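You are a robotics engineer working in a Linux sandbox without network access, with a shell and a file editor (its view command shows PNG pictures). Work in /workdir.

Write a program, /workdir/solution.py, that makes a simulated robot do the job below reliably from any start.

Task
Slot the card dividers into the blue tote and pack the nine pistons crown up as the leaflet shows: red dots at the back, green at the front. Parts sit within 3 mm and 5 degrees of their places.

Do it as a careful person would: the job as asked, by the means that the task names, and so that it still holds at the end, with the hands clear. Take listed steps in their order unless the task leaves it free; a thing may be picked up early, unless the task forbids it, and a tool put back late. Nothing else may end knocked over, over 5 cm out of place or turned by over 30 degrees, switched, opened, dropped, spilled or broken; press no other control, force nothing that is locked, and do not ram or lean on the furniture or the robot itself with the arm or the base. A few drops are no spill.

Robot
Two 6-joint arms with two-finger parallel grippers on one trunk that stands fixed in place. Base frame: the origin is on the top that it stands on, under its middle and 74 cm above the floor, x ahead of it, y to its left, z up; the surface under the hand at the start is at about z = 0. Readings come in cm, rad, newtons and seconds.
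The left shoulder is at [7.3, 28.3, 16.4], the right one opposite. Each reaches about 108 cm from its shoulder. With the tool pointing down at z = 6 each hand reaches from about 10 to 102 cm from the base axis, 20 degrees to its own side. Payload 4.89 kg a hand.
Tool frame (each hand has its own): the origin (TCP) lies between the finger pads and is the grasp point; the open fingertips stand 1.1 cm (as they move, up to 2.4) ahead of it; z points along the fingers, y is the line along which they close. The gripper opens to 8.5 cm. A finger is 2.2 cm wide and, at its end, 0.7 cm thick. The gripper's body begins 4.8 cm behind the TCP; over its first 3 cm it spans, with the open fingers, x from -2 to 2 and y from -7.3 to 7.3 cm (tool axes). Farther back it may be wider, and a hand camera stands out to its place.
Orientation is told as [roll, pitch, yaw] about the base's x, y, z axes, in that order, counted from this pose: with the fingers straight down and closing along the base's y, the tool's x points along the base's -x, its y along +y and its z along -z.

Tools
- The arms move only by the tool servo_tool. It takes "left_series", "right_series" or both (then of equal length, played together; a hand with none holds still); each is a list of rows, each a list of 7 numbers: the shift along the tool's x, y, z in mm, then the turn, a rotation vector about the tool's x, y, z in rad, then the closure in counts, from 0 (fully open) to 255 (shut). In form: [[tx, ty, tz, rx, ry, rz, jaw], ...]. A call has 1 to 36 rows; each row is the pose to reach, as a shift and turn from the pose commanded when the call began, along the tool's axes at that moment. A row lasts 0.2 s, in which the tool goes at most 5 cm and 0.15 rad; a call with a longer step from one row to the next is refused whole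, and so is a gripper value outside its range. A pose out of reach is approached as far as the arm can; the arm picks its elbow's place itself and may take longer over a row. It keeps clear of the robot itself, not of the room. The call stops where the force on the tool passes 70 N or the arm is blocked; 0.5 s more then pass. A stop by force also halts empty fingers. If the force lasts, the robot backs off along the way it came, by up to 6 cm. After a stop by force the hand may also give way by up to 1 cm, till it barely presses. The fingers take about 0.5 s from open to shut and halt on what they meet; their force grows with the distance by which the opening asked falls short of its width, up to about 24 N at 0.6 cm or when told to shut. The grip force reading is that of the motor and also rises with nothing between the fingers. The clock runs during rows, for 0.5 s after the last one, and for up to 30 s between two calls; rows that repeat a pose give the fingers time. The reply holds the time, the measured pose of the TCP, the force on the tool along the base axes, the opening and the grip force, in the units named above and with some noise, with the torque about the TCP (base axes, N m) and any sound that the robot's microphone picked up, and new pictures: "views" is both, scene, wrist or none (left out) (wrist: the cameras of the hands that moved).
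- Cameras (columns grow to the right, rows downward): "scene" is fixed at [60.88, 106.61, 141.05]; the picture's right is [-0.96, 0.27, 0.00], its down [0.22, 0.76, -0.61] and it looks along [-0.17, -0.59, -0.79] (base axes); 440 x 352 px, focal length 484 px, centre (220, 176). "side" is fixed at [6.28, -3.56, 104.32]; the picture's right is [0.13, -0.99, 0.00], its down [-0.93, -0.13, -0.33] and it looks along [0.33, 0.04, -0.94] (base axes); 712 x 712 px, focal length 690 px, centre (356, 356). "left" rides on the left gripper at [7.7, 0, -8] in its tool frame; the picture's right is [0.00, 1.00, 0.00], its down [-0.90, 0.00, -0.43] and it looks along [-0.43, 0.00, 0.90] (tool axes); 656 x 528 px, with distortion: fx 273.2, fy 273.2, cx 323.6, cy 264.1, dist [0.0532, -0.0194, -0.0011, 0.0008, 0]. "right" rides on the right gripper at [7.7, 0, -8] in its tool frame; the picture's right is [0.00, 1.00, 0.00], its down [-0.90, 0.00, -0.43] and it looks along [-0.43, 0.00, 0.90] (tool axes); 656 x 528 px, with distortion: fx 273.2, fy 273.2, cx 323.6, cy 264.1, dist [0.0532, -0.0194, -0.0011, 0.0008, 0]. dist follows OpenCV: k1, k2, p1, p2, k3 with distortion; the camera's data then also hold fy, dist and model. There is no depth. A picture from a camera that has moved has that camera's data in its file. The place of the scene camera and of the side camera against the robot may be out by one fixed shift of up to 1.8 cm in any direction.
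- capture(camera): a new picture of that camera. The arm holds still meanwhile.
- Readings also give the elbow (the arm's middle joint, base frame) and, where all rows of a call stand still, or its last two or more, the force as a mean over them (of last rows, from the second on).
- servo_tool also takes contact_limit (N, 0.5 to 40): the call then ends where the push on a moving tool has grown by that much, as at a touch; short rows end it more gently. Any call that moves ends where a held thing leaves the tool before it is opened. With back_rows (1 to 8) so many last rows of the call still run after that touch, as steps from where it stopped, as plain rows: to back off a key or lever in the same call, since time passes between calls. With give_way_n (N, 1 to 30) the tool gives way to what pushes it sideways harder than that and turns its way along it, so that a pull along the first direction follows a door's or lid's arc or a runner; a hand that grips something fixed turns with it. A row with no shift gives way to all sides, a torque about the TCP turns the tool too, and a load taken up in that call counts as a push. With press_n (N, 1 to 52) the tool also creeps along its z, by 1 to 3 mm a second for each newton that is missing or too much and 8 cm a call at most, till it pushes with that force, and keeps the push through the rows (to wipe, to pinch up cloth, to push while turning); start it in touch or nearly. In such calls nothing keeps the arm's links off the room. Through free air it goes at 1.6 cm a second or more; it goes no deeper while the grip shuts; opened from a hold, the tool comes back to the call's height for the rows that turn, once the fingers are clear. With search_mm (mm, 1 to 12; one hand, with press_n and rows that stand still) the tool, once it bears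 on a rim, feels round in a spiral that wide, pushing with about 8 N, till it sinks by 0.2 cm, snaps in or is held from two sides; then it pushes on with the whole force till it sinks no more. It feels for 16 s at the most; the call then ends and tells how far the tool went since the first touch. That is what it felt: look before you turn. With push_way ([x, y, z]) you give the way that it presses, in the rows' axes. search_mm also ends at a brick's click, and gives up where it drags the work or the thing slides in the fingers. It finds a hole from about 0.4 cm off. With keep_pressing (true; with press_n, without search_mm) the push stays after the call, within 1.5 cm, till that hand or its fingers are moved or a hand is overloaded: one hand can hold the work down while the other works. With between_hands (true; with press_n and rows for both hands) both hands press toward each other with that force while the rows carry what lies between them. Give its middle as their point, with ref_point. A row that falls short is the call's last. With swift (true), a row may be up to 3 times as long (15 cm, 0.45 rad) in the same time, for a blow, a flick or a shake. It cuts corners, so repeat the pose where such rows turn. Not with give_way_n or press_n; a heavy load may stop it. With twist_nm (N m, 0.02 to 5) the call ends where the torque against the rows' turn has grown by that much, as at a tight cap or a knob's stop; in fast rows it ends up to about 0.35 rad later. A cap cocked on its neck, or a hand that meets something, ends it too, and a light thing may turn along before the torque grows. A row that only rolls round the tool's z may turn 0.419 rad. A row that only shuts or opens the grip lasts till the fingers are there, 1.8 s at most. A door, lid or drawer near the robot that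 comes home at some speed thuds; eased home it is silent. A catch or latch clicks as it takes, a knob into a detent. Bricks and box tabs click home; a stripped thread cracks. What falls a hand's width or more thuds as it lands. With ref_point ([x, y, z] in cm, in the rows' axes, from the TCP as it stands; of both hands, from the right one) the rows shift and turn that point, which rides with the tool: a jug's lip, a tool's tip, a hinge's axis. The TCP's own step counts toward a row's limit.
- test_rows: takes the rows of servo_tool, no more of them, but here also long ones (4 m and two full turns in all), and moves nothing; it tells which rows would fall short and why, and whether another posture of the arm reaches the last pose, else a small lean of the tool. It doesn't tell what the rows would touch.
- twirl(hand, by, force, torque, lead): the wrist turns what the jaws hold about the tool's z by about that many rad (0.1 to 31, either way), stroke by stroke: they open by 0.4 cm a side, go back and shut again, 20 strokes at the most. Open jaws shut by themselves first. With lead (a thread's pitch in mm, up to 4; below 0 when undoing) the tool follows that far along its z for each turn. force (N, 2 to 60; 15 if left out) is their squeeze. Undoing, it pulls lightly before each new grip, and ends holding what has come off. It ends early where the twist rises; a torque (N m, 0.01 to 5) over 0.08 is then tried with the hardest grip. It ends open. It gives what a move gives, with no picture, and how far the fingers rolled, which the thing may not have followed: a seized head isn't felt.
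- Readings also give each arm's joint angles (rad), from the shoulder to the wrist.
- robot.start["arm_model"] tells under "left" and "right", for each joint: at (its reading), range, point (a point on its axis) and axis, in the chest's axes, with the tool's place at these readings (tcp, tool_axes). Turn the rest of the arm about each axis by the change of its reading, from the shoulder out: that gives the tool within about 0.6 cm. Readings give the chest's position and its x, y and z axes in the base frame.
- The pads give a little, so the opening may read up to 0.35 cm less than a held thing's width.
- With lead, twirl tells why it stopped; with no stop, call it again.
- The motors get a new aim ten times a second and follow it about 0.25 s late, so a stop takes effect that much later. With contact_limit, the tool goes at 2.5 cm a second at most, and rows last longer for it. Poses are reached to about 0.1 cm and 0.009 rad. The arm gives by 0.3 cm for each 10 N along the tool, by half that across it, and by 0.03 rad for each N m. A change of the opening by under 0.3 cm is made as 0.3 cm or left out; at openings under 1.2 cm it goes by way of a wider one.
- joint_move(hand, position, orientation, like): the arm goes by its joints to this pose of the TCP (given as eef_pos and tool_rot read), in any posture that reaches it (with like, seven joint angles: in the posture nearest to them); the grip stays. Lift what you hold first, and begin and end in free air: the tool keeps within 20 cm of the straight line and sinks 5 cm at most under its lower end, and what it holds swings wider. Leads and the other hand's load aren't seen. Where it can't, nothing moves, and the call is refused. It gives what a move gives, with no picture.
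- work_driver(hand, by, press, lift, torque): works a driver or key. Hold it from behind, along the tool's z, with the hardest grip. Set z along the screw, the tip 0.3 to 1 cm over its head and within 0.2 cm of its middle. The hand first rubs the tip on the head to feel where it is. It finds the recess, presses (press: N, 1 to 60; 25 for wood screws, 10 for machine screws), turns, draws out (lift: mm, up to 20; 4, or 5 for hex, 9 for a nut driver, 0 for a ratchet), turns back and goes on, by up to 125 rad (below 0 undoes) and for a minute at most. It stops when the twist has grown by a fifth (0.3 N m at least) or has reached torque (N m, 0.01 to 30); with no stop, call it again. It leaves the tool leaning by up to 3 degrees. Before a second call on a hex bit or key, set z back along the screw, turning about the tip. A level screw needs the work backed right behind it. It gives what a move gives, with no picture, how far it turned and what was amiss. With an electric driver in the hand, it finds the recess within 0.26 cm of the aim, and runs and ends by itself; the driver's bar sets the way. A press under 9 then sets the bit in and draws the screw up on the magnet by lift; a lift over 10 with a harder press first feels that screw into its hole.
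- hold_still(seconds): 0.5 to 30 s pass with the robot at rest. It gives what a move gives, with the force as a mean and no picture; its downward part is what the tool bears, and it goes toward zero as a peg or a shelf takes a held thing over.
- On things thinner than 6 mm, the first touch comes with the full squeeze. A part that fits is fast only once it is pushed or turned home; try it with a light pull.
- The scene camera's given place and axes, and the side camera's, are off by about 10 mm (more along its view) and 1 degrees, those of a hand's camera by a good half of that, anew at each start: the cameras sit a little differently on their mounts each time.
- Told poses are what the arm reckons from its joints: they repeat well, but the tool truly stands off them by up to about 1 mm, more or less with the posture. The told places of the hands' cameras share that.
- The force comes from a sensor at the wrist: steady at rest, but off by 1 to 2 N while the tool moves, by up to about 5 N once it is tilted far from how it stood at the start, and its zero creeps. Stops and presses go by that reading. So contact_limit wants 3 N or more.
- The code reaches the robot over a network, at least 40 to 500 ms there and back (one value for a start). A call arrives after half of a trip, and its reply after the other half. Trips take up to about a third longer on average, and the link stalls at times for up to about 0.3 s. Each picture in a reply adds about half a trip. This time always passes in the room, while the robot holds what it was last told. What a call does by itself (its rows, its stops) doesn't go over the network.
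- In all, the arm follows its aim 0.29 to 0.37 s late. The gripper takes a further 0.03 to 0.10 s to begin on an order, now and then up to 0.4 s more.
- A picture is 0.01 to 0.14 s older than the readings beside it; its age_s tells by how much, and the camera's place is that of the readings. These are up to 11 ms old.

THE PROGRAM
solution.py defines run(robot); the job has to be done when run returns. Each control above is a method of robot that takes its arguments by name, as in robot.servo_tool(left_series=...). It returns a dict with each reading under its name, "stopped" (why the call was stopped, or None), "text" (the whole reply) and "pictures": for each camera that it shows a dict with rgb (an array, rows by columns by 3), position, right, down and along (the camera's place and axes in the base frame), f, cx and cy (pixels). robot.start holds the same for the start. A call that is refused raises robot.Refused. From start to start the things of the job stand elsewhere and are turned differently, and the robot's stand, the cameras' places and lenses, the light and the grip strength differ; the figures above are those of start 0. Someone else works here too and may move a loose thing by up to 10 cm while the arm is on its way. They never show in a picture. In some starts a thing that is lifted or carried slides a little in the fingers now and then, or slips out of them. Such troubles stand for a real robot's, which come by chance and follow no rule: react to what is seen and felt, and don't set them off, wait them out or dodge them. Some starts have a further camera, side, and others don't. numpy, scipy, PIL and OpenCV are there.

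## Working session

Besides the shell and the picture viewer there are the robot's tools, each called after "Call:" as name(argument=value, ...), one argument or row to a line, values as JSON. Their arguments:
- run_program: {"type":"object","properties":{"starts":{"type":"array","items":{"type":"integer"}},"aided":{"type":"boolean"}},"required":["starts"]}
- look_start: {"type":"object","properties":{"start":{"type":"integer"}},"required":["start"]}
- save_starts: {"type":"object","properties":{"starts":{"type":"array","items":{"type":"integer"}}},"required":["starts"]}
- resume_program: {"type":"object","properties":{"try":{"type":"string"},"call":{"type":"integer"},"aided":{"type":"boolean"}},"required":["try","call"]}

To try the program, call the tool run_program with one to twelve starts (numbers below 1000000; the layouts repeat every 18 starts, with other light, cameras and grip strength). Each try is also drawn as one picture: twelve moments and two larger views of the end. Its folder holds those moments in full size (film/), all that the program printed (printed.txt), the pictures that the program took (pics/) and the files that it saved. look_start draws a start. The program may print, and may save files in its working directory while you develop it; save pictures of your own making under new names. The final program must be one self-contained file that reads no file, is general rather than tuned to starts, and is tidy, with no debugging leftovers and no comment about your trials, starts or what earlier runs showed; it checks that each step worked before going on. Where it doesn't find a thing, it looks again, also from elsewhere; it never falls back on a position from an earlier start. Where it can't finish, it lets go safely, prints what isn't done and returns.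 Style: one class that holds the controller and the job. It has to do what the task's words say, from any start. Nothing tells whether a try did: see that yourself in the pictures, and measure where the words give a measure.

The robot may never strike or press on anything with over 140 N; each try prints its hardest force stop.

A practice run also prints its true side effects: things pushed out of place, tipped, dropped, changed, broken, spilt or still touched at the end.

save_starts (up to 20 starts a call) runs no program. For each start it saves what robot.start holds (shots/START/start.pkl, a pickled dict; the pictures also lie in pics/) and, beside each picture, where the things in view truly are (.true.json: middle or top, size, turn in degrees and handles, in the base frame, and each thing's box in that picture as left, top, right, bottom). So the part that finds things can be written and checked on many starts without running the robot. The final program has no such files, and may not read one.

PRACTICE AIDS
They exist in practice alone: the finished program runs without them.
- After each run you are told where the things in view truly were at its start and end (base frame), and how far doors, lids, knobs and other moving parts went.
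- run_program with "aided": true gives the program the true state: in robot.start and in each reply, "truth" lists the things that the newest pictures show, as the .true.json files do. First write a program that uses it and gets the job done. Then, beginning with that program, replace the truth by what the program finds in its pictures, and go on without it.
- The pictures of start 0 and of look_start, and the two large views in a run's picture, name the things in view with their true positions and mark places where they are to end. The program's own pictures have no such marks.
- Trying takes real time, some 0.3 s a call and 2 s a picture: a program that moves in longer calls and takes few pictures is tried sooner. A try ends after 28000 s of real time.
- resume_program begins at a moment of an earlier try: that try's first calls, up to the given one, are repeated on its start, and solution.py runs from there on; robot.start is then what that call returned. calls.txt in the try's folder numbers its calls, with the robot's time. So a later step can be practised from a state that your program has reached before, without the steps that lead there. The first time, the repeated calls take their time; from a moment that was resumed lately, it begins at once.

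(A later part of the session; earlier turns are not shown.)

```bash
cd /workdir; cat runs/011_start8/debug.txt; echo ------; cat runs/011_start5/debug.txt; wc dev/main.py dev/debug.py
```

```text
   [5] park: right
   [20] calibrate: left [-0.622  0.155  0.002  0.011  0.001 -0.01 ] [20.477  9.444  0.     0.     0.     0.067]
   [32] survey: [('r', 17.0, -5.5), ('r', 40.7, 36.9), ('y', 20.6, 45.9), ('y', 26.7, -16.4), ('y', 35.9, 0.6), ('g', 26.9, -6.8), ('g', 8.5, -11.4), ('r', 11.4, -26.6), ('g', 36.5, -22.2)] [24.998 30.606  4.     0.     0.     0.008] [-14. -53.]
   [35] view_tote: [20.541  9.46   0.068]
   [35] find_front: [20.541  9.46   0.     0.     0.     0.068]
   [38] see_dividers: [([24.77, 35.95, 0.0], False), ([24.79, 25.14, -0.0], True), ([24.77, 32.37, 0.0], False), ([24.76, 28.73, -0.0], True)]
   [41] park: left
   [57] calibrate: right [-0.066  0.136 -0.262 -0.004 -0.007  0.008] [20.433  9.35   0.     0.     0.     0.061]
   [61] feel: False short [ 0.    -0.021  0.08   0.002  0.002 -0.003] [-0.9, -0.5, 0.6]
   [63] fit_held: right card [ 0.996 -0.092  0.212 -0.003 -0.002 -0.006] 0.27 err [ 0.   -0.05 -0.  ] card d 0
   [67] view_tote: [20.371  9.337  0.061]
   [67] fit_held: right card [ 0.971 -0.11   0.212 -0.003 -0.002 -0.006] 0.27 err [ 0.03 -0.14 -0.02] card d 0
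   [68] feel: True short [ 0.009  0.036  1.69   0.003 -0.002 -0.002] [0.0, -0.3, 1.5]
   [69] square_divider: [ 0.971 -0.11   0.211 -0.003 -0.    -0.006]
   [72] view_tote: [20.465  9.337  0.06 ]
   [72] fit_held: right card [ 0.991 -0.076  0.211 -0.003 -0.    -0.007] 0.27 err [ 0.02 -0.11 -0.04] card d 0
   [74] feel: False short [-0.035 -0.058 -0.01  -0.003 -0.001  0.001] [-0.5, -0.3, 0.2]
   [75] feel: True short [ 0.046 -0.041  0.4   -0.003 -0.    -0.001] [-0.4, -0.2, 1.3]
   [81] see_dividers: [([24.81, 35.72, -0.01], False), ([24.72, 28.45, -0.01], True), ([24.75, 32.11, -0.01], False)]
   [85] feel: False short [ 0.017 -0.062  0.03   0.002  0.002  0.002] [-0.4, -0.5, 0.8]
   [87] fit_held: right card [ 0.972 -0.082  0.272 -0.027 -0.002 -0.006] 0.27 err [ 0.   -0.14  0.  ] card d 0
   [91] view_tote: [20.327  9.338  0.06 ]
   [91] fit_held: right card [ 1.021 -0.066  0.272 -0.027 -0.002 -0.006] 0.27 err [ 0.03 -0.12 -0.06] card d 1
   [92] feel: True short [ 0.067  0.044  1.64   0.003  0.    -0.004] [-0.1, -0.7, 1.7]
   [93] square_divider: [ 1.021 -0.066  0.264 -0.027 -0.002 -0.006]
   [96] view_tote: [20.36   9.34   0.061]
   [96] fit_held: right card [ 1.01  -0.059  0.264 -0.027 -0.002 -0.005] 0.27 err [ 0.03 -0.07  0.22] card d 2
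   [98] feel: False short [-0.011  0.043 -0.02  -0.004  0.003  0.004] [-1.0, -0.3, 0.1]
   [99] feel: True short [-0.081 -0.01   0.6   -0.006 -0.011  0.005] [-0.5, -0.5, 1.9]
   [100] feel: True short [-0.011  0.03   0.59   0.003 -0.007 -0.001] [0.1, 0.2, 1.5]
   [106] see_dividers: [([24.81, 35.53, -0.01], False), ([24.75, 31.94, -0.01], False)]
   [110] feel: False short [-0.008  0.01   0.    -0.002  0.007  0.001] [-0.3, 0.0, 0.5]
   [112] fit_held: right card [ 0.992 -0.114  0.317  0.017 -0.007 -0.005] 0.27 err [ 0.01 -0.12  0.  ] card d 180
   [116] view_tote: [20.363  9.484  0.061]
   [116] fit_held: right card [ 0.969 -0.034  0.317  0.017 -0.007 -0.007] 0.27 err [ 0.03 -0.04 -0.01] card d 179
   [117] feel: True short [-0.052 -0.045  1.57  -0.001 -0.    -0.002] [-1.2, -1.1, 1.5]
   [118] square_divider: [ 0.969 -0.034  0.336  0.017 -0.007 -0.007]
   [121] view_tote: [20.361  9.407  0.061]
   [121] fit_held: right card [ 0.948 -0.018  0.336  0.017 -0.007 -0.007] 0.27 err [ 0.04 -0.01  0.03] card d 179
   [123] feel: False short [-0.034  0.019 -0.06   0.001  0.003  0.003] [-0.3, -0.2, 0.9]
   [124] feel: True short [-0.042  0.039  0.39   0.001  0.     0.001] [0.1, -0.3, 1.7]
   [130] see_dividers: [([24.81, 35.4, -0.02], False)]
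   [134] feel: False short [-0.008  0.042  0.01   0.003 -0.004 -0.003] [-0.1, -0.3, 0.6]
   [136] fit_held: right card [ 0.989 -0.123  0.328  0.003  0.002 -0.006] 0.27 err [ 0.04 -0.12 -0.  ] card d 180
   [140] view_tote: [20.384  9.487  0.062]
   [140] fit_held: right card [ 0.994 -0.019  0.328  0.003  0.002 -0.007] 0.27 err [ 0.06 -0.01 -0.01] card d 180
   [141] feel: True short [ 0.014 -0.023  1.6    0.001 -0.002 -0.003] [0.4, -0.2, 1.5]
   [142] square_divider: [ 0.994 -0.019  0.296  0.003  0.004 -0.007]
   [145] view_tote: [20.374  9.448  0.062]
   [145] fit_held: right card [ 0.973 -0.045  0.296  0.003  0.004 -0.006] 0.27 err [ 0.04 -0.06  0.04] card d 180
   [147] feel: False short [-0.014  0.017 -0.04  -0.004 -0.005  0.001] [-0.3, -0.4, 0.8]
   [148] feel: True short [-0.022  0.027  0.4    0.003  0.002  0.001] [-0.9, -0.2, 1.6]
   [155] feel: False short [-0.039  0.03   0.029  0.002  0.004 -0.005] [-0.1, -0.4, 1.0]
   [157] fit_held: right red [ 0.031 -0.067 -0.86  -0.004 -0.004  0.005] 5.56 err [ 0.01 -0.13 -0.  ] red-do 0
   [157] fit_held: right red [ 0.091 -0.067 -0.936 -0.005 -0.009  0.005] 5.56 err [ 0.05 -0.07 -0.08] red-do 0
   !! 158 servo_tool stopped in row 5 (right hand): the held thing left the tool; the comma [1.0, 18.57, 72.19] [40.62, 36.73, 12.37]
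PRINT Trying again: a move was stopped: stopped in row 5 (right hand): the held thing left the tool; the commanded pose is now the measured one.
   [165] park: right
   [170] feel: False short [-0.035 -0.029  0.049  0.002 -0.005 -0.005] [0.2, 0.1, 0.1]
   [172] fit_held: left red [-0.051  0.043 -0.87   0.007  0.005  0.005] 5.56 err [-0.02 -0.02 -0.  ] red-do 0
   [172] fit_held: left red [-0.02   0.047 -0.91   0.008 -0.003  0.005] 5.56 err [ 0.   -0.06 -0.04] red-do 0
   [176] view_tote: [20.368  9.453  0.064]
   [176] fit_held: left red [ 0.006  0.069 -0.902  0.007 -0.006  0.005] 5.56 err [ 0.11 -0.03 -0.02] red-do 0
   [178] feel: True short [-0.001 -0.01   0.417 -0.005  0.002  0.002] [0.2, -0.2, 0.3]
   [185] feel: False short [ 0.002  0.002  0.009 -0.002 -0.004 -0.001] [0.1, -0.4, 0.6]
   [187] fit_held: left red [-0.004  0.045 -0.81   0.     0.004  0.001] 5.51 err [-0.01  0.02 -0.  ] red-do 0
   [187] fit_held: left red [-0.011  0.043 -0.802  0.002 -0.002  0.001] 5.51 err [-0.    0.01  0.01] red-do 0
   [191] view_tote: [20.388  9.442  0.065]
   [191] fit_held: left red [ 0.033  0.089 -0.83  -0.    -0.004  0.001] 5.51 err [ 0.11  0.   -0.05] red-do 1
   [193] feel: True short [-0.022 -0.009  0.383 -0.     0.003 -0.003] [0.3, 0.3, -0.1]
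   [208] survey: [('r', 40.7, 37.1), ('y', 20.6, 45.9), ('y', 26.7, -16.5), ('y', 35.9, 0.6), ('g', 8.5, -11.4), ('g', 26.9, -6.8), ('g', 36.5, -22.2)] [ 46.636 -12.29    4.      0.      0.      1.488] [-14. -53.]
   [212] feel: False short [-0.015  0.024  0.009 -0.007  0.004  0.005] [0.1, -0.2, -0.1]
   [214] fit_held: left red [ 0.039  0.071 -0.81   0.005 -0.003 -0.005] 5.56 err [ 0.01  0.02 -0.  ] red-do 0
   [214] fit_held: left red [ 0.042  0.071 -0.815  0.006 -0.015 -0.005] 5.56 err [ 0.04  0.   -0.  ] red-do 0
   [218] view_tote: [20.365  9.451  0.065]
   [218] fit_held: left red [ 0.027  0.061 -0.853  0.005 -0.011 -0.005] 5.56 err [0.08 0.06 0.02] red-do 0
   [220] feel: True short [ 0.017 -0.036  0.391 -0.001  0.006  0.001] [0.8, -0.2, -0.2]
   [227] feel: False short [ 0.062 -0.014 -0.001 -0.002 -0.002 -0.002] [0.8, -0.8, 0.0]
   [229] fit_held: left yellow [-0.02   0.03  -0.82  -0.003 -0.003  0.003] 5.59 err [0.04 0.02 0.  ] yellow 0
   [229] fit_held: left yellow [-0.021  0.028 -0.822  0.    -0.015  0.003] 5.59 err [ 0.06  0.   -0.  ] yellow 0
   [233] view_tote: [20.376  9.44   0.065]
   [233] fit_held: left yellow [-0.039  0.07  -0.855 -0.004 -0.015  0.003] 5.59 err [ 0.09  0.04 -0.05] yellow 0
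   [235] feel: True short [-0.031 -0.012  0.367 -0.003 -0.001  0.004] [0.7, -0.4, 0.4]
   [242] feel: False short [ 0.025  0.046 -0.031  0.     0.002 -0.004] [0.1, -0.2, -0.2]
   [244] fit_held: left yellow [-0.016  0.068 -0.77  -0.    -0.001  0.002] 5.56 err [-0.02  0.02  0.  ] yellow 0
   [244] fit_held: left yellow [ 0.03   0.073 -0.828  0.001 -0.011  0.002] 5.56 err [ 0.03 -0.02 -0.06] yellow 0
   [248] view_tote: [20.365  9.443  0.065]
   [248] fit_held: left yellow [ 0.028  0.069 -0.841 -0.001 -0.011  0.002] 5.56 err [ 0.02  0.05 -0.02] yellow 0
   [250] feel: True short [ 0.004  0.029  0.388 -0.002 -0.002  0.001] [0.4, 0.1, 0.7]
   [256] park: left
   test 258 right hand would fall short: row 27, 28, 29, 30 (row 27: the arm would meet the robot's body; short by 1.9 cm and 0.07 rad; no clear posture reaches t
   test 259 right hand would fall short: row 29, 30 (row 29: the arm would meet the robot's body; short by 2.1 cm and 0.0 rad; no clear posture reaches the last p
   test 260 right hand would fall short: row 27, 28, 29, 30 (row 27: the arm would meet the robot's body; short by 1.2 cm and 0.052 rad; no clear posture reaches 
   test 261 right hand would fall short: row 26, 27, 28, 29, 30 (row 26: the arm would meet the robot's body; short by 0.4 cm and 1.1 rad; no clear posture reache
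   test 262 right hand would fall short: row 26, 27, 28, 29, 30 (row 26: the arm would meet the robot's body; short by 0.6 cm and 0.017 rad; no clear posture reac
   test 263 right hand would fall short: row 29, 30 (row 29: the arm would meet the robot's body; short by 2.1 cm and 0.0 rad; no clear posture reaches the last p
   test 264 right hand would fall short: row 23, 24, 25, 26, 27, 28, 29, 30 (row 23: joint 6 at its end (1 is at the shoulder); short by 0.7 cm and 0.925 rad; no 
   test 265 right hand would fall short: row 27, 28, 29, 30 (row 27: joint 6 at its end (1 is at the shoulder); short by 0.5 cm and 0.855 rad; no clear posture re
   test 266 right hand would fall short: row 23, 24, 25, 26 (row 23: the arm would meet the robot's body; short by 1.3 cm and 0.017 rad; no clear posture reaches 
   test 267 right hand would fall short: row 28, 29, 30 (row 28: the arm would meet the robot's body; short by 2.1 cm and 0.0 rad; no clear posture reaches the la
   test 268 right hand would fall short: row 25, 26, 27, 28 (row 25: the arm would meet the robot's body; short by 1.5 cm and 0.052 rad; no clear posture reaches 
   test 269 right hand would fall short: row 29, 30 (row 29: the arm would meet the robot's body; short by 2.1 cm and 0.0 rad; no clear posture reaches the last p
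   test 270 right hand would fall short: row 23, 24, 25, 26 (row 23: the arm would meet the robot's body; short by 1.3 cm and 0.017 rad; no clear posture reaches 
   test 271 right hand would fall short: row 28, 29, 30 (row 28: the arm would meet the robot's body; short by 2.0 cm and 0.0 rad; no clear posture reaches the la
   test 272 right hand would fall short: row 23, 24, 25, 26 (row 23: the arm would meet the robot's body; short by 1.3 cm and 0.017 rad; no clear posture reaches 
   test 273 right hand would fall short: row 28, 29, 30 (row 28: the arm would meet the robot's body; short by 1.0 cm and 0.0 rad; no clear posture reaches the la
   test 274 right hand would fall short: row 23, 24, 25, 26 (row 23: the arm would meet the robot's body; short by 1.3 cm and 0.035 rad; no clear posture reaches 
   test 275 right hand would fall short: row 28, 29, 30 (row 28: the arm would meet the robot's body; short by 1.1 cm and 0.0 rad; no clear posture reaches the la
   test 276 right hand would fall short: row 23, 24, 25, 26 (row 23: the arm would meet the robot's body; short by 1.3 cm and 0.017 rad; no clear posture reaches 
   test 277 right hand would fall short: row 28, 29, 30 (row 28: the arm would meet the robot's body; short by 1.0 cm and 0.0 rad; no clear posture reaches the la
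   test 278 right hand would fall short: row 23, 24, 25, 26 (row 23: the arm would meet the robot's body; short by 1.3 cm and 0.017 rad; no clear posture reaches 
   test 279 right hand would fall short: row 28, 29, 30 (row 28: the arm would meet the robot's body; short by 2.1 cm and 0.0 rad; no clear posture reaches the la
   test 280 right hand would fall short: row 23, 24, 25, 26 (row 23: the arm would meet the robot's body; short by 1.3 cm and 0.017 rad; no clear posture reaches 
   test 281 right hand would fall short: row 28, 29, 30 (row 28: the arm would meet the robot's body; short by 1.0 cm and 0.0 rad; no clear posture reaches the la
   test 282 right hand would fall short: row 23, 24, 25, 26 (row 23: the arm would meet the robot's body; short by 1.3 cm and 0.035 rad; no clear posture reaches 
   test 283 right hand would fall short: row 28, 29, 30 (row 28: the arm would meet the robot's body; short by 1.1 cm and 0.0 rad; no clear posture reaches the la
   test 284 right hand would fall short: row 23, 24, 25, 26 (row 23: the arm would meet the robot's body; short by 1.3 cm and 0.017 rad; no clear posture reaches 
   test 285 right hand would fall short: row 28, 29, 30 (row 28: the arm would meet the robot's body; short by 2.0 cm and 0.0 rad; no clear posture reaches the la
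   test 286 right hand would fall short: row 23, 24, 25, 26 (row 23: the arm would meet the robot's body; short by 1.3 cm and 0.035 rad; no clear posture reaches 
   test 287 right hand would fall short: row 28, 29, 30 (row 28: the arm would meet the robot's body; short by 1.0 cm and 0.0 rad; no clear posture reaches the la
   test 288 right hand would fall short: row 23, 24, 25, 26 (row 23: the arm would meet the robot's body; short by 1.3 cm and 0.017 rad; no clear posture reaches 
   test 289 right hand would fall short: row 28, 29, 30 (row 28: the arm would meet the robot's body; short by 1.0 cm and 0.0 rad; no clear posture reaches the la
   test 290 right hand would fall short: row 23, 24, 25, 26 (row 23: the arm would meet the robot's body; short by 1.3 cm and 0.035 rad; no clear posture reaches 
   test 291 right hand would fall short: row 28, 29, 30 (row 28: the arm would meet the robot's body; short by 1.1 cm and 0.0 rad; no clear posture reaches the la
   test 292 right hand would fall short: row 23, 24, 25, 26 (row 23: the arm would meet the robot's body; short by 1.3 cm and 0.0 rad; no clear posture reaches th
   test 293 right hand would fall short: row 28, 29, 30 (row 28: the arm would meet the robot's body; short by 2.1 cm and 0.0 rad; no clear posture reaches the la
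   test 294 right hand would fall short: row 23, 24, 25, 26 (row 23: the arm would meet the robot's body; short by 1.3 cm and 0.0 rad; no clear posture reaches th
   test 295 right hand would fall short: row 28, 29, 30 (row 28: the arm would meet the robot's body; short by 2.1 cm and 0.0 rad; no clear posture reaches the la
   test 296 right hand would fall short: row 23, 24, 25, 26 (row 23: the arm would meet the robot's body; short by 1.3 cm and 0.0 rad; no clear posture reaches th
   test 297 right hand would fall short: row 28, 29, 30 (row 28: the arm would meet the robot's body; short by 2.0 cm and 0.0 rad; no clear posture reaches the la
   test 298 right hand would fall short: row 25, 26, 27, 28, 29, 30 (row 25: the arm would meet the robot's body; short by 1.2 cm and 0.052 rad; no clear posture 
   test 299 right hand would fall short: row 28, 29, 30 (row 28: the arm would meet the robot's body; short by 1.4 cm and 0.0 rad; no clear posture reaches the la
   test 300 right hand would fall short: row 26, 27, 28, 29, 30 (row 26: the arm would meet the robot's body; short by 1.4 cm and 0.052 rad; no clear posture reac
< truncated lines 135-141 >
... True short [-0.002  0.009  3.82  -0.001  0.001  0.002] [-0.9, -0.8, 1.1]
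PRINT Trying again: the piston jammed.
   [318] view_tote: [20.338  9.676  0.059]
   [318] fit_held: right yellow [ 0.225 -0.07  -1.22  -0.005  0.243  0.005] 5.59 err [ 0.05 -0.07 -0.03] yellow 1
   [320] feel: True short [-0.01   0.013  3.831 -0.001 -0.004  0.002] [-0.3, 0.0, -1.0]
PRINT Trying again: the piston jammed.
   [325] view_tote: [20.311  9.7    0.06 ]
   [325] fit_held: right yellow [ 0.208 -0.052 -1.245 -0.003  0.227  0.005] 5.59 err [ 0.07 -0.   -0.04] yellow 1
   [327] feel: True short [0.024 0.039 3.816 0.002 0.    0.003] [-0.3, -1.0, 0.7]
PRINT Trying again: the piston jammed.
   [332] view_tote: [20.333  9.671  0.059]
   [332] fit_held: right yellow [ 0.213 -0.066 -1.216 -0.002  0.227  0.005] 5.59 err [ 0.07 -0.   -0.08] yellow 0
   [334] feel: True short [-0.016  0.007  3.865  0.003  0.     0.003] [0.0, -0.4, 1.2]
PRINT Trying again: the piston jammed.
   [339] view_tote: [20.347  9.688  0.059]
   [339] fit_held: right yellow [ 0.249 -0.049 -1.23  -0.002  0.226  0.005] 5.59 err [ 0.05  0.   -0.04] yellow 0
   [341] feel: True short [-0.057  0.018  3.879 -0.003  0.004  0.005] [-0.6, -0.6, -0.7]
PRINT Trying again: the piston jammed.
   [346] view_tote: [20.348  9.692  0.059]
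   [346] fit_held: right yellow [ 0.247 -0.063 -1.255 -0.001  0.225  0.005] 5.59 err [ 0.03 -0.07 -0.05] yellow 1
   [348] feel: True short [ 0.008  0.046  3.814 -0.001  0.001  0.005] [0.0, -0.8, 1.4]
PRINT Trying again: the piston jammed.
   [353] view_tote: [20.349  9.668  0.059]
   [353] fit_held: right yellow [ 0.247 -0.066 -1.226 -0.003  0.225  0.005] 5.59 err [ 0.05 -0.02 -0.02] yellow 0
   [355] feel: True short [ 0.032 -0.014  3.802  0.006 -0.003 -0.005] [-1.2, 0.0, 0.8]
PRINT Trying again: the piston jammed.
   [360] view_tote: [20.355  9.672  0.059]
   [360] fit_held: right yellow [ 0.26  -0.061 -1.238 -0.003  0.217  0.005] 5.59 err [ 0.07 -0.01 -0.06] yellow 0
   [362] feel: True short [ 0.047  0.009  3.83   0.004 -0.003 -0.005] [-0.2, -0.7, 1.2]
Traceback (most recent call last):
  File "solution.py", line 936, in run
    try: TotePacker(spy).run()
         ~~~~~~~~~~~~~~~~~~~^^
  File "solution.py", line 876, in run
    self.persist(self.pack_piston, colour)
    ~~~~~~~~~~~~^^^^^^^^^^^^^^^^^^^^^^^^^^
  File "solution.py", line 679, in persist
    return step(*arguments)
  File "solution.py", line 851, in pack_piston
    raise RuntimeError("the piston jammed")
RuntimeError: the piston jammed

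PRINT real time 342 cpu 13 calls 362 []
------
   [5] park: right
   [20] calibrate: left [ 0.097  0.363 -0.267 -0.006  0.011 -0.016] [28.561  0.421  0.     0.     0.    -0.044]
   [32] survey: [('r', 45.5, 34.7), ('y', 19.9, 35.3), ('g', 36.7, -16.7), ('r', 22.3, -35.8), ('r', 19.9, -17.9), ('y', 36.7, -26.4), ('y', 46.2, -22.8), ('g', 19.9, -25.6), ('g', 46.9, -35.5)] [34.627 20.623  4.     0.     0.     0.008] [ -4.5 -63. ]
   [35] view_tote: [28.635  0.466 -0.044]
   [35] find_front: [28.635  0.466  0.     0.     0.    -0.044]
   [38] see_dividers: [([34.72, 15.17, 0.0], True), ([34.65, 25.99, 0.01], False), ([34.67, 18.75, 0.0], True), ([34.66, 22.41, 0.0], False)]
   [42] feel: False short [-0.034  0.081  0.01  -0.004 -0.002 -0.002] [0.3, 0.0, 0.4]
   [44] fit_held: left card [ 1.027  0.06   0.288 -0.01   0.002  0.003] 0.29 err [-0.02  0.13  0.  ] card d 0
   [48] view_tote: [28.612  0.478 -0.045]
   [48] fit_held: left card [ 1.035  0.098  0.288 -0.01   0.002  0.005] 0.29 err [-0.07  0.11 -0.01] card d 1
   [49] feel: True short [ 0.007  0.006  1.6    0.    -0.002  0.001] [0.4, -0.2, 1.3]
   [50] square_divider: [ 1.035  0.098  0.295 -0.01   0.004  0.004]
   [53] view_tote: [28.563  0.431 -0.045]
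   [53] fit_held: left card [ 1.014  0.066  0.295 -0.01   0.004  0.004] 0.29 err [-0.02  0.1   0.02] card d 1
   [55] feel: False short [-0.016  0.005 -0.02   0.    -0.001 -0.   ] [0.6, 0.0, 0.8]
   [56] feel: True short [ 0.014 -0.003  0.44   0.     0.001 -0.   ] [0.7, 0.1, 1.3]
   [62] see_dividers: [([34.66, 26.15, 0.0], False), ([34.66, 22.54, 0.01], False), ([34.68, 18.91, 0.0], True)]
   [66] feel: False short [ 0.007  0.012 -0.02   0.004  0.001  0.   ] [0.1, -0.1, 0.5]
   [68] fit_held: left card [ 0.986  0.101  0.321 -0.013 -0.001  0.003] 0.29 err [-0.03  0.08  0.  ] card d 0
   [72] view_tote: [28.575  0.458 -0.046]
   [72] fit_held: left card [ 0.952  0.072  0.321 -0.013 -0.001  0.005] 0.29 err [-0.05  0.08  0.02] card d 1
   [73] feel: True short [ 0.06  -0.038  1.57  -0.001  0.001  0.001] [0.0, 0.0, 1.0]
   [74] square_divider: [ 0.952  0.072  0.331 -0.013 -0.002  0.005]
   [77] view_tote: [28.562  0.431 -0.046]
   [77] fit_held: left card [ 0.947  0.066  0.331 -0.013 -0.002  0.004] 0.29 err [-0.07  0.12 -0.04] card d 1
   [79] feel: False short [-0.049  0.002 -0.01  -0.002  0.001 -0.001] [0.5, -0.3, 0.3]
   [80] feel: True short [ 0.021 -0.016  0.69  -0.002 -0.005 -0.001] [0.0, -0.2, 0.9]
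   [81] feel: True short [ 0.041 -0.016  0.7   -0.002 -0.002 -0.   ] [-0.1, 0.3, 1.6]
PRINT Trying again: the divider jammed.
   [86] view_tote: [28.495  0.469 -0.045]
   [86] fit_held: left card [ 0.977  0.063  0.331 -0.013 -0.002  0.004] 0.29 err [0.01 0.05 0.24] card d 1
   [87] feel: True short [ 0.111 -0.089  1.82  -0.003 -0.002 -0.002] [0.0, 0.2, 1.2]
   [88] square_divider: [ 0.977  0.06   0.079 -0.013  0.     0.004]
   [91] view_tote: [28.454  0.464 -0.045]
   [91] fit_held: left card [ 0.922  0.073  0.079 -0.013  0.     0.004] 0.29 err [0.   0.13 0.  ] card d 1
   [93] feel: False short [-0.073  0.013  0.    -0.001  0.005 -0.002] [0.1, 0.0, 0.4]
   [94] feel: True short [ 0.047 -0.006  0.42  -0.001  0.002 -0.002] [-0.5, 0.1, 1.0]
   [100] see_dividers: [([34.65, 26.27, 0.01], False), ([34.67, 22.69, 0.01], False)]
   [104] feel: False short [ 0.001  0.01   0.03  -0.004 -0.003  0.001] [-0.4, -0.3, 0.5]
   [106] fit_held: left card [ 0.999  0.101  0.263  0.015 -0.003  0.004] 0.29 err [-0.04  0.11 -0.  ] card d 180
   [110] view_tote: [28.416  0.399 -0.045]
   [110] fit_held: left card [ 1.002 -0.01   0.263  0.015 -0.003  0.005] 0.29 err [0.   0.04 0.03] card d 179
   [111] feel: True short [-0.093  0.072  1.65  -0.002 -0.001 -0.001] [-0.3, -0.2, 1.0]
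   [112] square_divider: [ 1.002 -0.01   0.252  0.015 -0.002  0.005]
   [115] view_tote: [28.414  0.457 -0.045]
   [115] fit_held: left card [ 1.006 -0.007  0.252  0.015 -0.002  0.004] 0.29 err [-0.05  0.01 -0.01] card d 179
   [117] feel: False short [ 0.016  0.044 -0.    -0.001  0.001 -0.001] [0.0, -0.1, -0.1]
   [118] feel: True short [ 0.018  0.004  0.39   0.001 -0.    -0.001] [-0.5, 0.1, 0.6]
   [124] see_dividers: [([34.62, 26.35, 0.01], False)]
   [128] feel: False short [-0.028 -0.     0.06  -0.002 -0.002  0.005] [-0.2, 0.0, 0.2]
   [130] fit_held: left card [1.041 0.097 0.238 0.018 0.002 0.004] 0.29 err [-0.05  0.12  0.  ] card d 180
   [134] view_tote: [28.42   0.492 -0.047]
   [134] fit_held: left card [ 0.987 -0.002  0.238  0.018  0.002  0.005] 0.29 err [ 0.03  0.09 -0.01] card d 179
   [135] feel: True short [-0.038  0.044  1.69  -0.003  0.     0.002] [-0.3, -0.4, 1.1]
   [136] square_divider: [ 0.987 -0.001  0.208  0.018  0.002  0.005]
   [139] view_tote: [28.409  0.493 -0.046]
   [139] fit_held: left card [1.009 0.018 0.208 0.018 0.002 0.004] 0.29 err [ 0.   -0.01 -0.07] card d 179
   [141] feel: False short [ 0.021  0.086 -0.01   0.001 -0.003  0.002] [0.4, -0.3, 0.3]
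   [142] feel: True short [-0.017 -0.004  0.38  -0.     0.002  0.001] [-0.5, -0.3, 0.3]
   [149] feel: False short [-0.03  -0.007  0.019 -0.002 -0.002 -0.002] [-0.1, -0.1, 0.2]
   [151] fit_held: left red [ 0.008  0.028 -0.82  -0.002 -0.005  0.004] 5.56 err [-0.04 -0.01  0.  ] red-do 0
   [151] fit_held: left red [ 0.005  0.028 -0.816 -0.001 -0.013  0.004] 5.56 err [-0.03 -0.02  0.  ] red-do 0
   [155] view_tote: [28.343  0.567 -0.046]
   [155] fit_held: left red [-0.004  0.028 -0.792 -0.001 -0.013  0.004] 5.56 err [-0.04  0.03 -0.  ] red-do 0
   [157] feel: True short [ 0.009 -0.023  0.365  0.001 -0.005  0.003] [-0.2, 0.1, 0.8]
   [164] feel: False short [ 0.019  0.069  0.069  0.004  0.    -0.006] [-0.6, -0.2, 0.0]
   [166] fit_held: left red [ 0.012  0.044 -0.94  -0.002  0.     0.006] 5.56 err [-0.04  0.04  0.  ] red-do 0
   [166] fit_held: left red [ 0.055  0.043 -0.996 -0.002 -0.007  0.006] 5.56 err [ 0.    0.   -0.06] red-do 0
   [170] view_tote: [28.289  0.596 -0.045]
   [170] fit_held: left red [ 0.093  0.012 -0.992 -0.002 -0.009  0.006] 5.56 err [ 0.06  0.02 -0.05] red-do 0
   [172] feel: True short [ 0.01   0.019  0.424 -0.001 -0.001 -0.   ] [-0.3, -0.5, 0.8]
   [179] feel: False short [-0.047  0.02  -0.001  0.     0.003  0.001] [-0.3, 0.0, 0.2]
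   [181] fit_held: left red [ 0.044  0.004 -0.81  -0.005  0.005 -0.001] 5.59 err [-0.05 -0.08  0.  ] red-do 0
   [181] fit_held: left red [ 0.003  0.005 -0.747 -0.004 -0.002 -0.001] 5.59 err [-0.03 -0.06  0.06] red-do 0
   [185] view_tote: [28.307  0.619 -0.045]
   [185] fit_held: left red [-0.042  0.056 -0.771 -0.004 -0.003 -0.001] 5.59 err [-0.05  0.04  0.02] red-do 1
   [187] feel: True short [ 0.004  0.001  0.296  0.    -0.003  0.003] [0.0, -0.3, 0.4]
   [194] feel: False short [0.014 0.032 0.049 0.    0.002 0.005] [-0.3, -0.4, 0.3]
   [196] fit_held: left yellow [ 0.066  0.015 -0.84   0.002 -0.002 -0.003] 5.56 err [ 0.01  0.   -0.  ] yellow 0
   [196] fit_held: left yellow [ 0.036  0.014 -0.798  0.002 -0.012 -0.003] 5.56 err [0.01 0.01 0.04] yellow 0
   [200] view_tote: [28.369  0.594 -0.046]
   [200] fit_held: left yellow [ 0.071  0.022 -0.793  0.    -0.011 -0.003] 5.56 err [ 0.02  0.   -0.07] yellow 0
   [202] feel: True short [-0.018  0.014  0.365  0.002 -0.002 -0.001] [-0.2, 0.0, 0.6]
   [209] feel: False short [ 0.027 -0.038  0.019  0.005 -0.002  0.002] [-0.1, -0.6, 0.5]
   [211] fit_held: left yellow [-0.045  0.051 -0.81  -0.005  0.002 -0.002] 5.56 err [0.05 0.07 0.  ] yellow 0
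   [211] fit_held: left yellow [-0.076  0.053 -0.766 -0.005 -0.005 -0.002] 5.56 err [0.04 0.08 0.04] yellow 0
   [215] view_tote: [28.333  0.635 -0.046]
   [215] fit_held: left yellow [-0.065  0.032 -0.793 -0.006 -0.005 -0.002] 5.56 err [-0.01  0.07 -0.03] yellow 0
   [217] feel: True short [-0.019  0.003  0.293 -0.001 -0.001  0.004] [-0.4, 0.1, 0.7]
   [223] park: left
   [239] calibrate: right [ 0.044  0.089 -0.171 -0.     0.003  0.011] [28.386  0.522  0.     0.     0.    -0.047]
   test 240 right hand would fall short: row 22, 23, 24, 25, 26, 27, 28, 29, 30 (row 22: joint 6 at its end (1 is at the shoulder); short by 0.9 cm and 2.635 rad;
   test 241 right hand would fall short: row 15, 16, 17, 18, 19, 20, 21, 22, 23, 24, 25, 26, 27, 28, 29, 30 (row 15: joint 6 at its end (1 is at the shoulder); sh
   test 242 right hand would fall short: row 21, 22, 23, 24, 25, 26, 27, 28, 29, 30 (row 21: joint 6 at its end (1 is at the shoulder); short by 0.5 cm and 2.635 
   test 243 right hand would fall short: row 15, 16, 17, 18, 19, 20, 21, 22, 23, 24, 25, 26, 27, 28, 29, 30 (row 15: joint 6 at its end (1 is at the shoulder); sh
   test 244 right hand would fall short: row 20, 21, 22, 23, 24, 25, 26, 27, 28, 29, 30 (row 20: joint 6 at its end (1 is at the shoulder); short by 0.9 cm and 2.
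   test 245 right hand would fall short: row 14, 15, 16, 17, 18, 19, 20, 21, 22, 23, 24, 25, 26, 27, 28, 29, 30 (row 14: joint 6 at its end (1 is at the shoulder)
   test 246 right hand would fall short: row 19, 20, 21, 22, 23, 24, 25, 26, 27, 28, 29, 30 (row 19: joint 6 at its end (1 is at the shoulder); short by 1.0 cm an
   test 247 right hand would fall short: row 14, 15, 16, 17, 18, 19, 20, 21, 22, 23, 24, 25, 26, 27, 28, 29, 30 (row 14: joint 6 at its end (1 is at the shoulder)
   test 248 right hand would fall short: row 23, 24, 25, 26, 27, 28, 29, 30 (row 23: joint 6 at its end (1 is at the shoulder); short by 0.5 cm and 2.758 rad; ano
   test 249 right hand would fall short: row 16, 17, 18, 19, 20, 21, 22, 23, 24, 25, 26, 27, 28, 29, 30 (row 16: joint 6 at its end (1 is at the shoulder); short 
   test 250 right hand would fall short: row 18, 19, 20, 21, 22, 23, 24, 25, 26, 27, 28, 29, 30 (row 18: joint 6 at its end (1 is at the shoulder); short by 0.9 c
   test 251 right hand would fall short: row 26, 27, 28, 29, 30 (row 26: joint 6 at its end (1 is at the shoulder); short by 0.7 cm and 2.705 rad; another posture
   test 252 right hand would fall short: row 17, 18, 19, 20, 21, 22, 23, 24, 25, 26, 27, 28, 29, 30 (row 17: joint 6 at its end (1 is at the shoulder); short by 0
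   [256] feel: False short [-0.101 -0.112 -0.021 -0.002  0.    -0.004] [0.9, 0.2, -0.2]
   [258] fit_held: right yellow [ 0.15  -0.043 -0.82   0.003 -0.004  0.003] 5.59 err [-0.03  0.   -0.  ] yellow 0
   [258] fit_held: right yellow [ 0.257 -0.061 -0.963  0.001 -0.005  0.003] 5.59 err [ 0.08  0.04 -0.14] yellow 0
   [262] view_tote: [28.369  0.569 -0.047]
   [262] fit_held: right yellow [ 0.161 -0.072 -1.035  0.004 -0.018  0.003] 5.56 err [ 0.14  0.1  -0.11] yellow 0
   [264] feel: True short [-0.001 -0.033  0.449  0.004  0.002 -0.001] [0.1, 0.0, -0.1]
   [271] feel: False short [ 0.009 -0.045  0.019 -0.001  0.     0.004] [0.6, 0.6, 0.3]
   [273] fit_held: right green [-0.018 -0.034 -0.88   0.001  0.002 -0.004] 5.52 err [0.05 0.04 0.  ] green- 0
   [273] fit_held: right green [ 0.125 -0.063 -1.06   0.003 -0.007 -0.004] 5.52 err [ 0.19  0.14 -0.18] green- 0
   [277] view_tote: [28.409  0.543 -0.046]
   [277] fit_held: right green [ 0.169 -0.066 -1.013  0.002 -0.002 -0.004] 5.59 err [ 0.2   0.06 -0.22] green- 0
   [279] feel: True short [ 0.015  0.001  0.437 -0.     0.001  0.004] [0.7, -0.3, -1.3]
   [286] feel: False short [ 0.07   0.01  -0.001 -0.003 -0.003 -0.   ] [0.9, 0.6, 0.2]
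   [288] fit_held: right green [-0.085 -0.093 -0.78   0.003  0.003  0.   ] 5.59 err [0.04 0.02 0.  ] green- 0
   [288] fit_held: right green [ 0.032 -0.107 -0.928  0.002 -0.008  0.   ] 5.59 err [ 0.15  0.11 -0.15] green- 0
   [292] view_tote: [28.403  0.558 -0.046]
   [292] fit_held: right green [ 0.053 -0.068 -0.983  0.004  0.002  0.   ] 5.59 err [ 0.12  0.1  -0.23] green- 0
   [294] feel: True short [ 0.001  0.048  0.325  0.001 -0.001 -0.001] [0.1, -0.4, 1.3]
   [300] park: right
   [305] feel: False short [-0.023 -0.029  0.019  0.    -0.003 -0.006] [0.1, -0.3, 0.2]
   [307] fit_held: left green [ 0.004  0.045 -0.82   0.     0.003  0.006] 5.59 err [-0.02  0.03 -0.  ] green- 0
   [307] fit_held: left green [ 0.021  0.045 -0.843 -0.    -0.007  0.006] 5.59 err [ 0.   -0.   -0.02] green- 0
   [311] view_tote: [28.308  0.66  -0.044]
   [311] fit_held: left green [ 0.016  0.031 -0.874 -0.    -0.004  0.006] 5.59 err [ 0.07  0.05 -0.05] green- 0
   [313] feel: True short [ 0.021  0.022  0.329 -0.002 -0.001 -0.003] [-0.2, -0.2, 0.5]
PRINT real time 297 cpu 13 calls 318 []
  881  4778 41883 dev/main.py
   59   259  3424 dev/debug.py
  940  5037 45307 total
```

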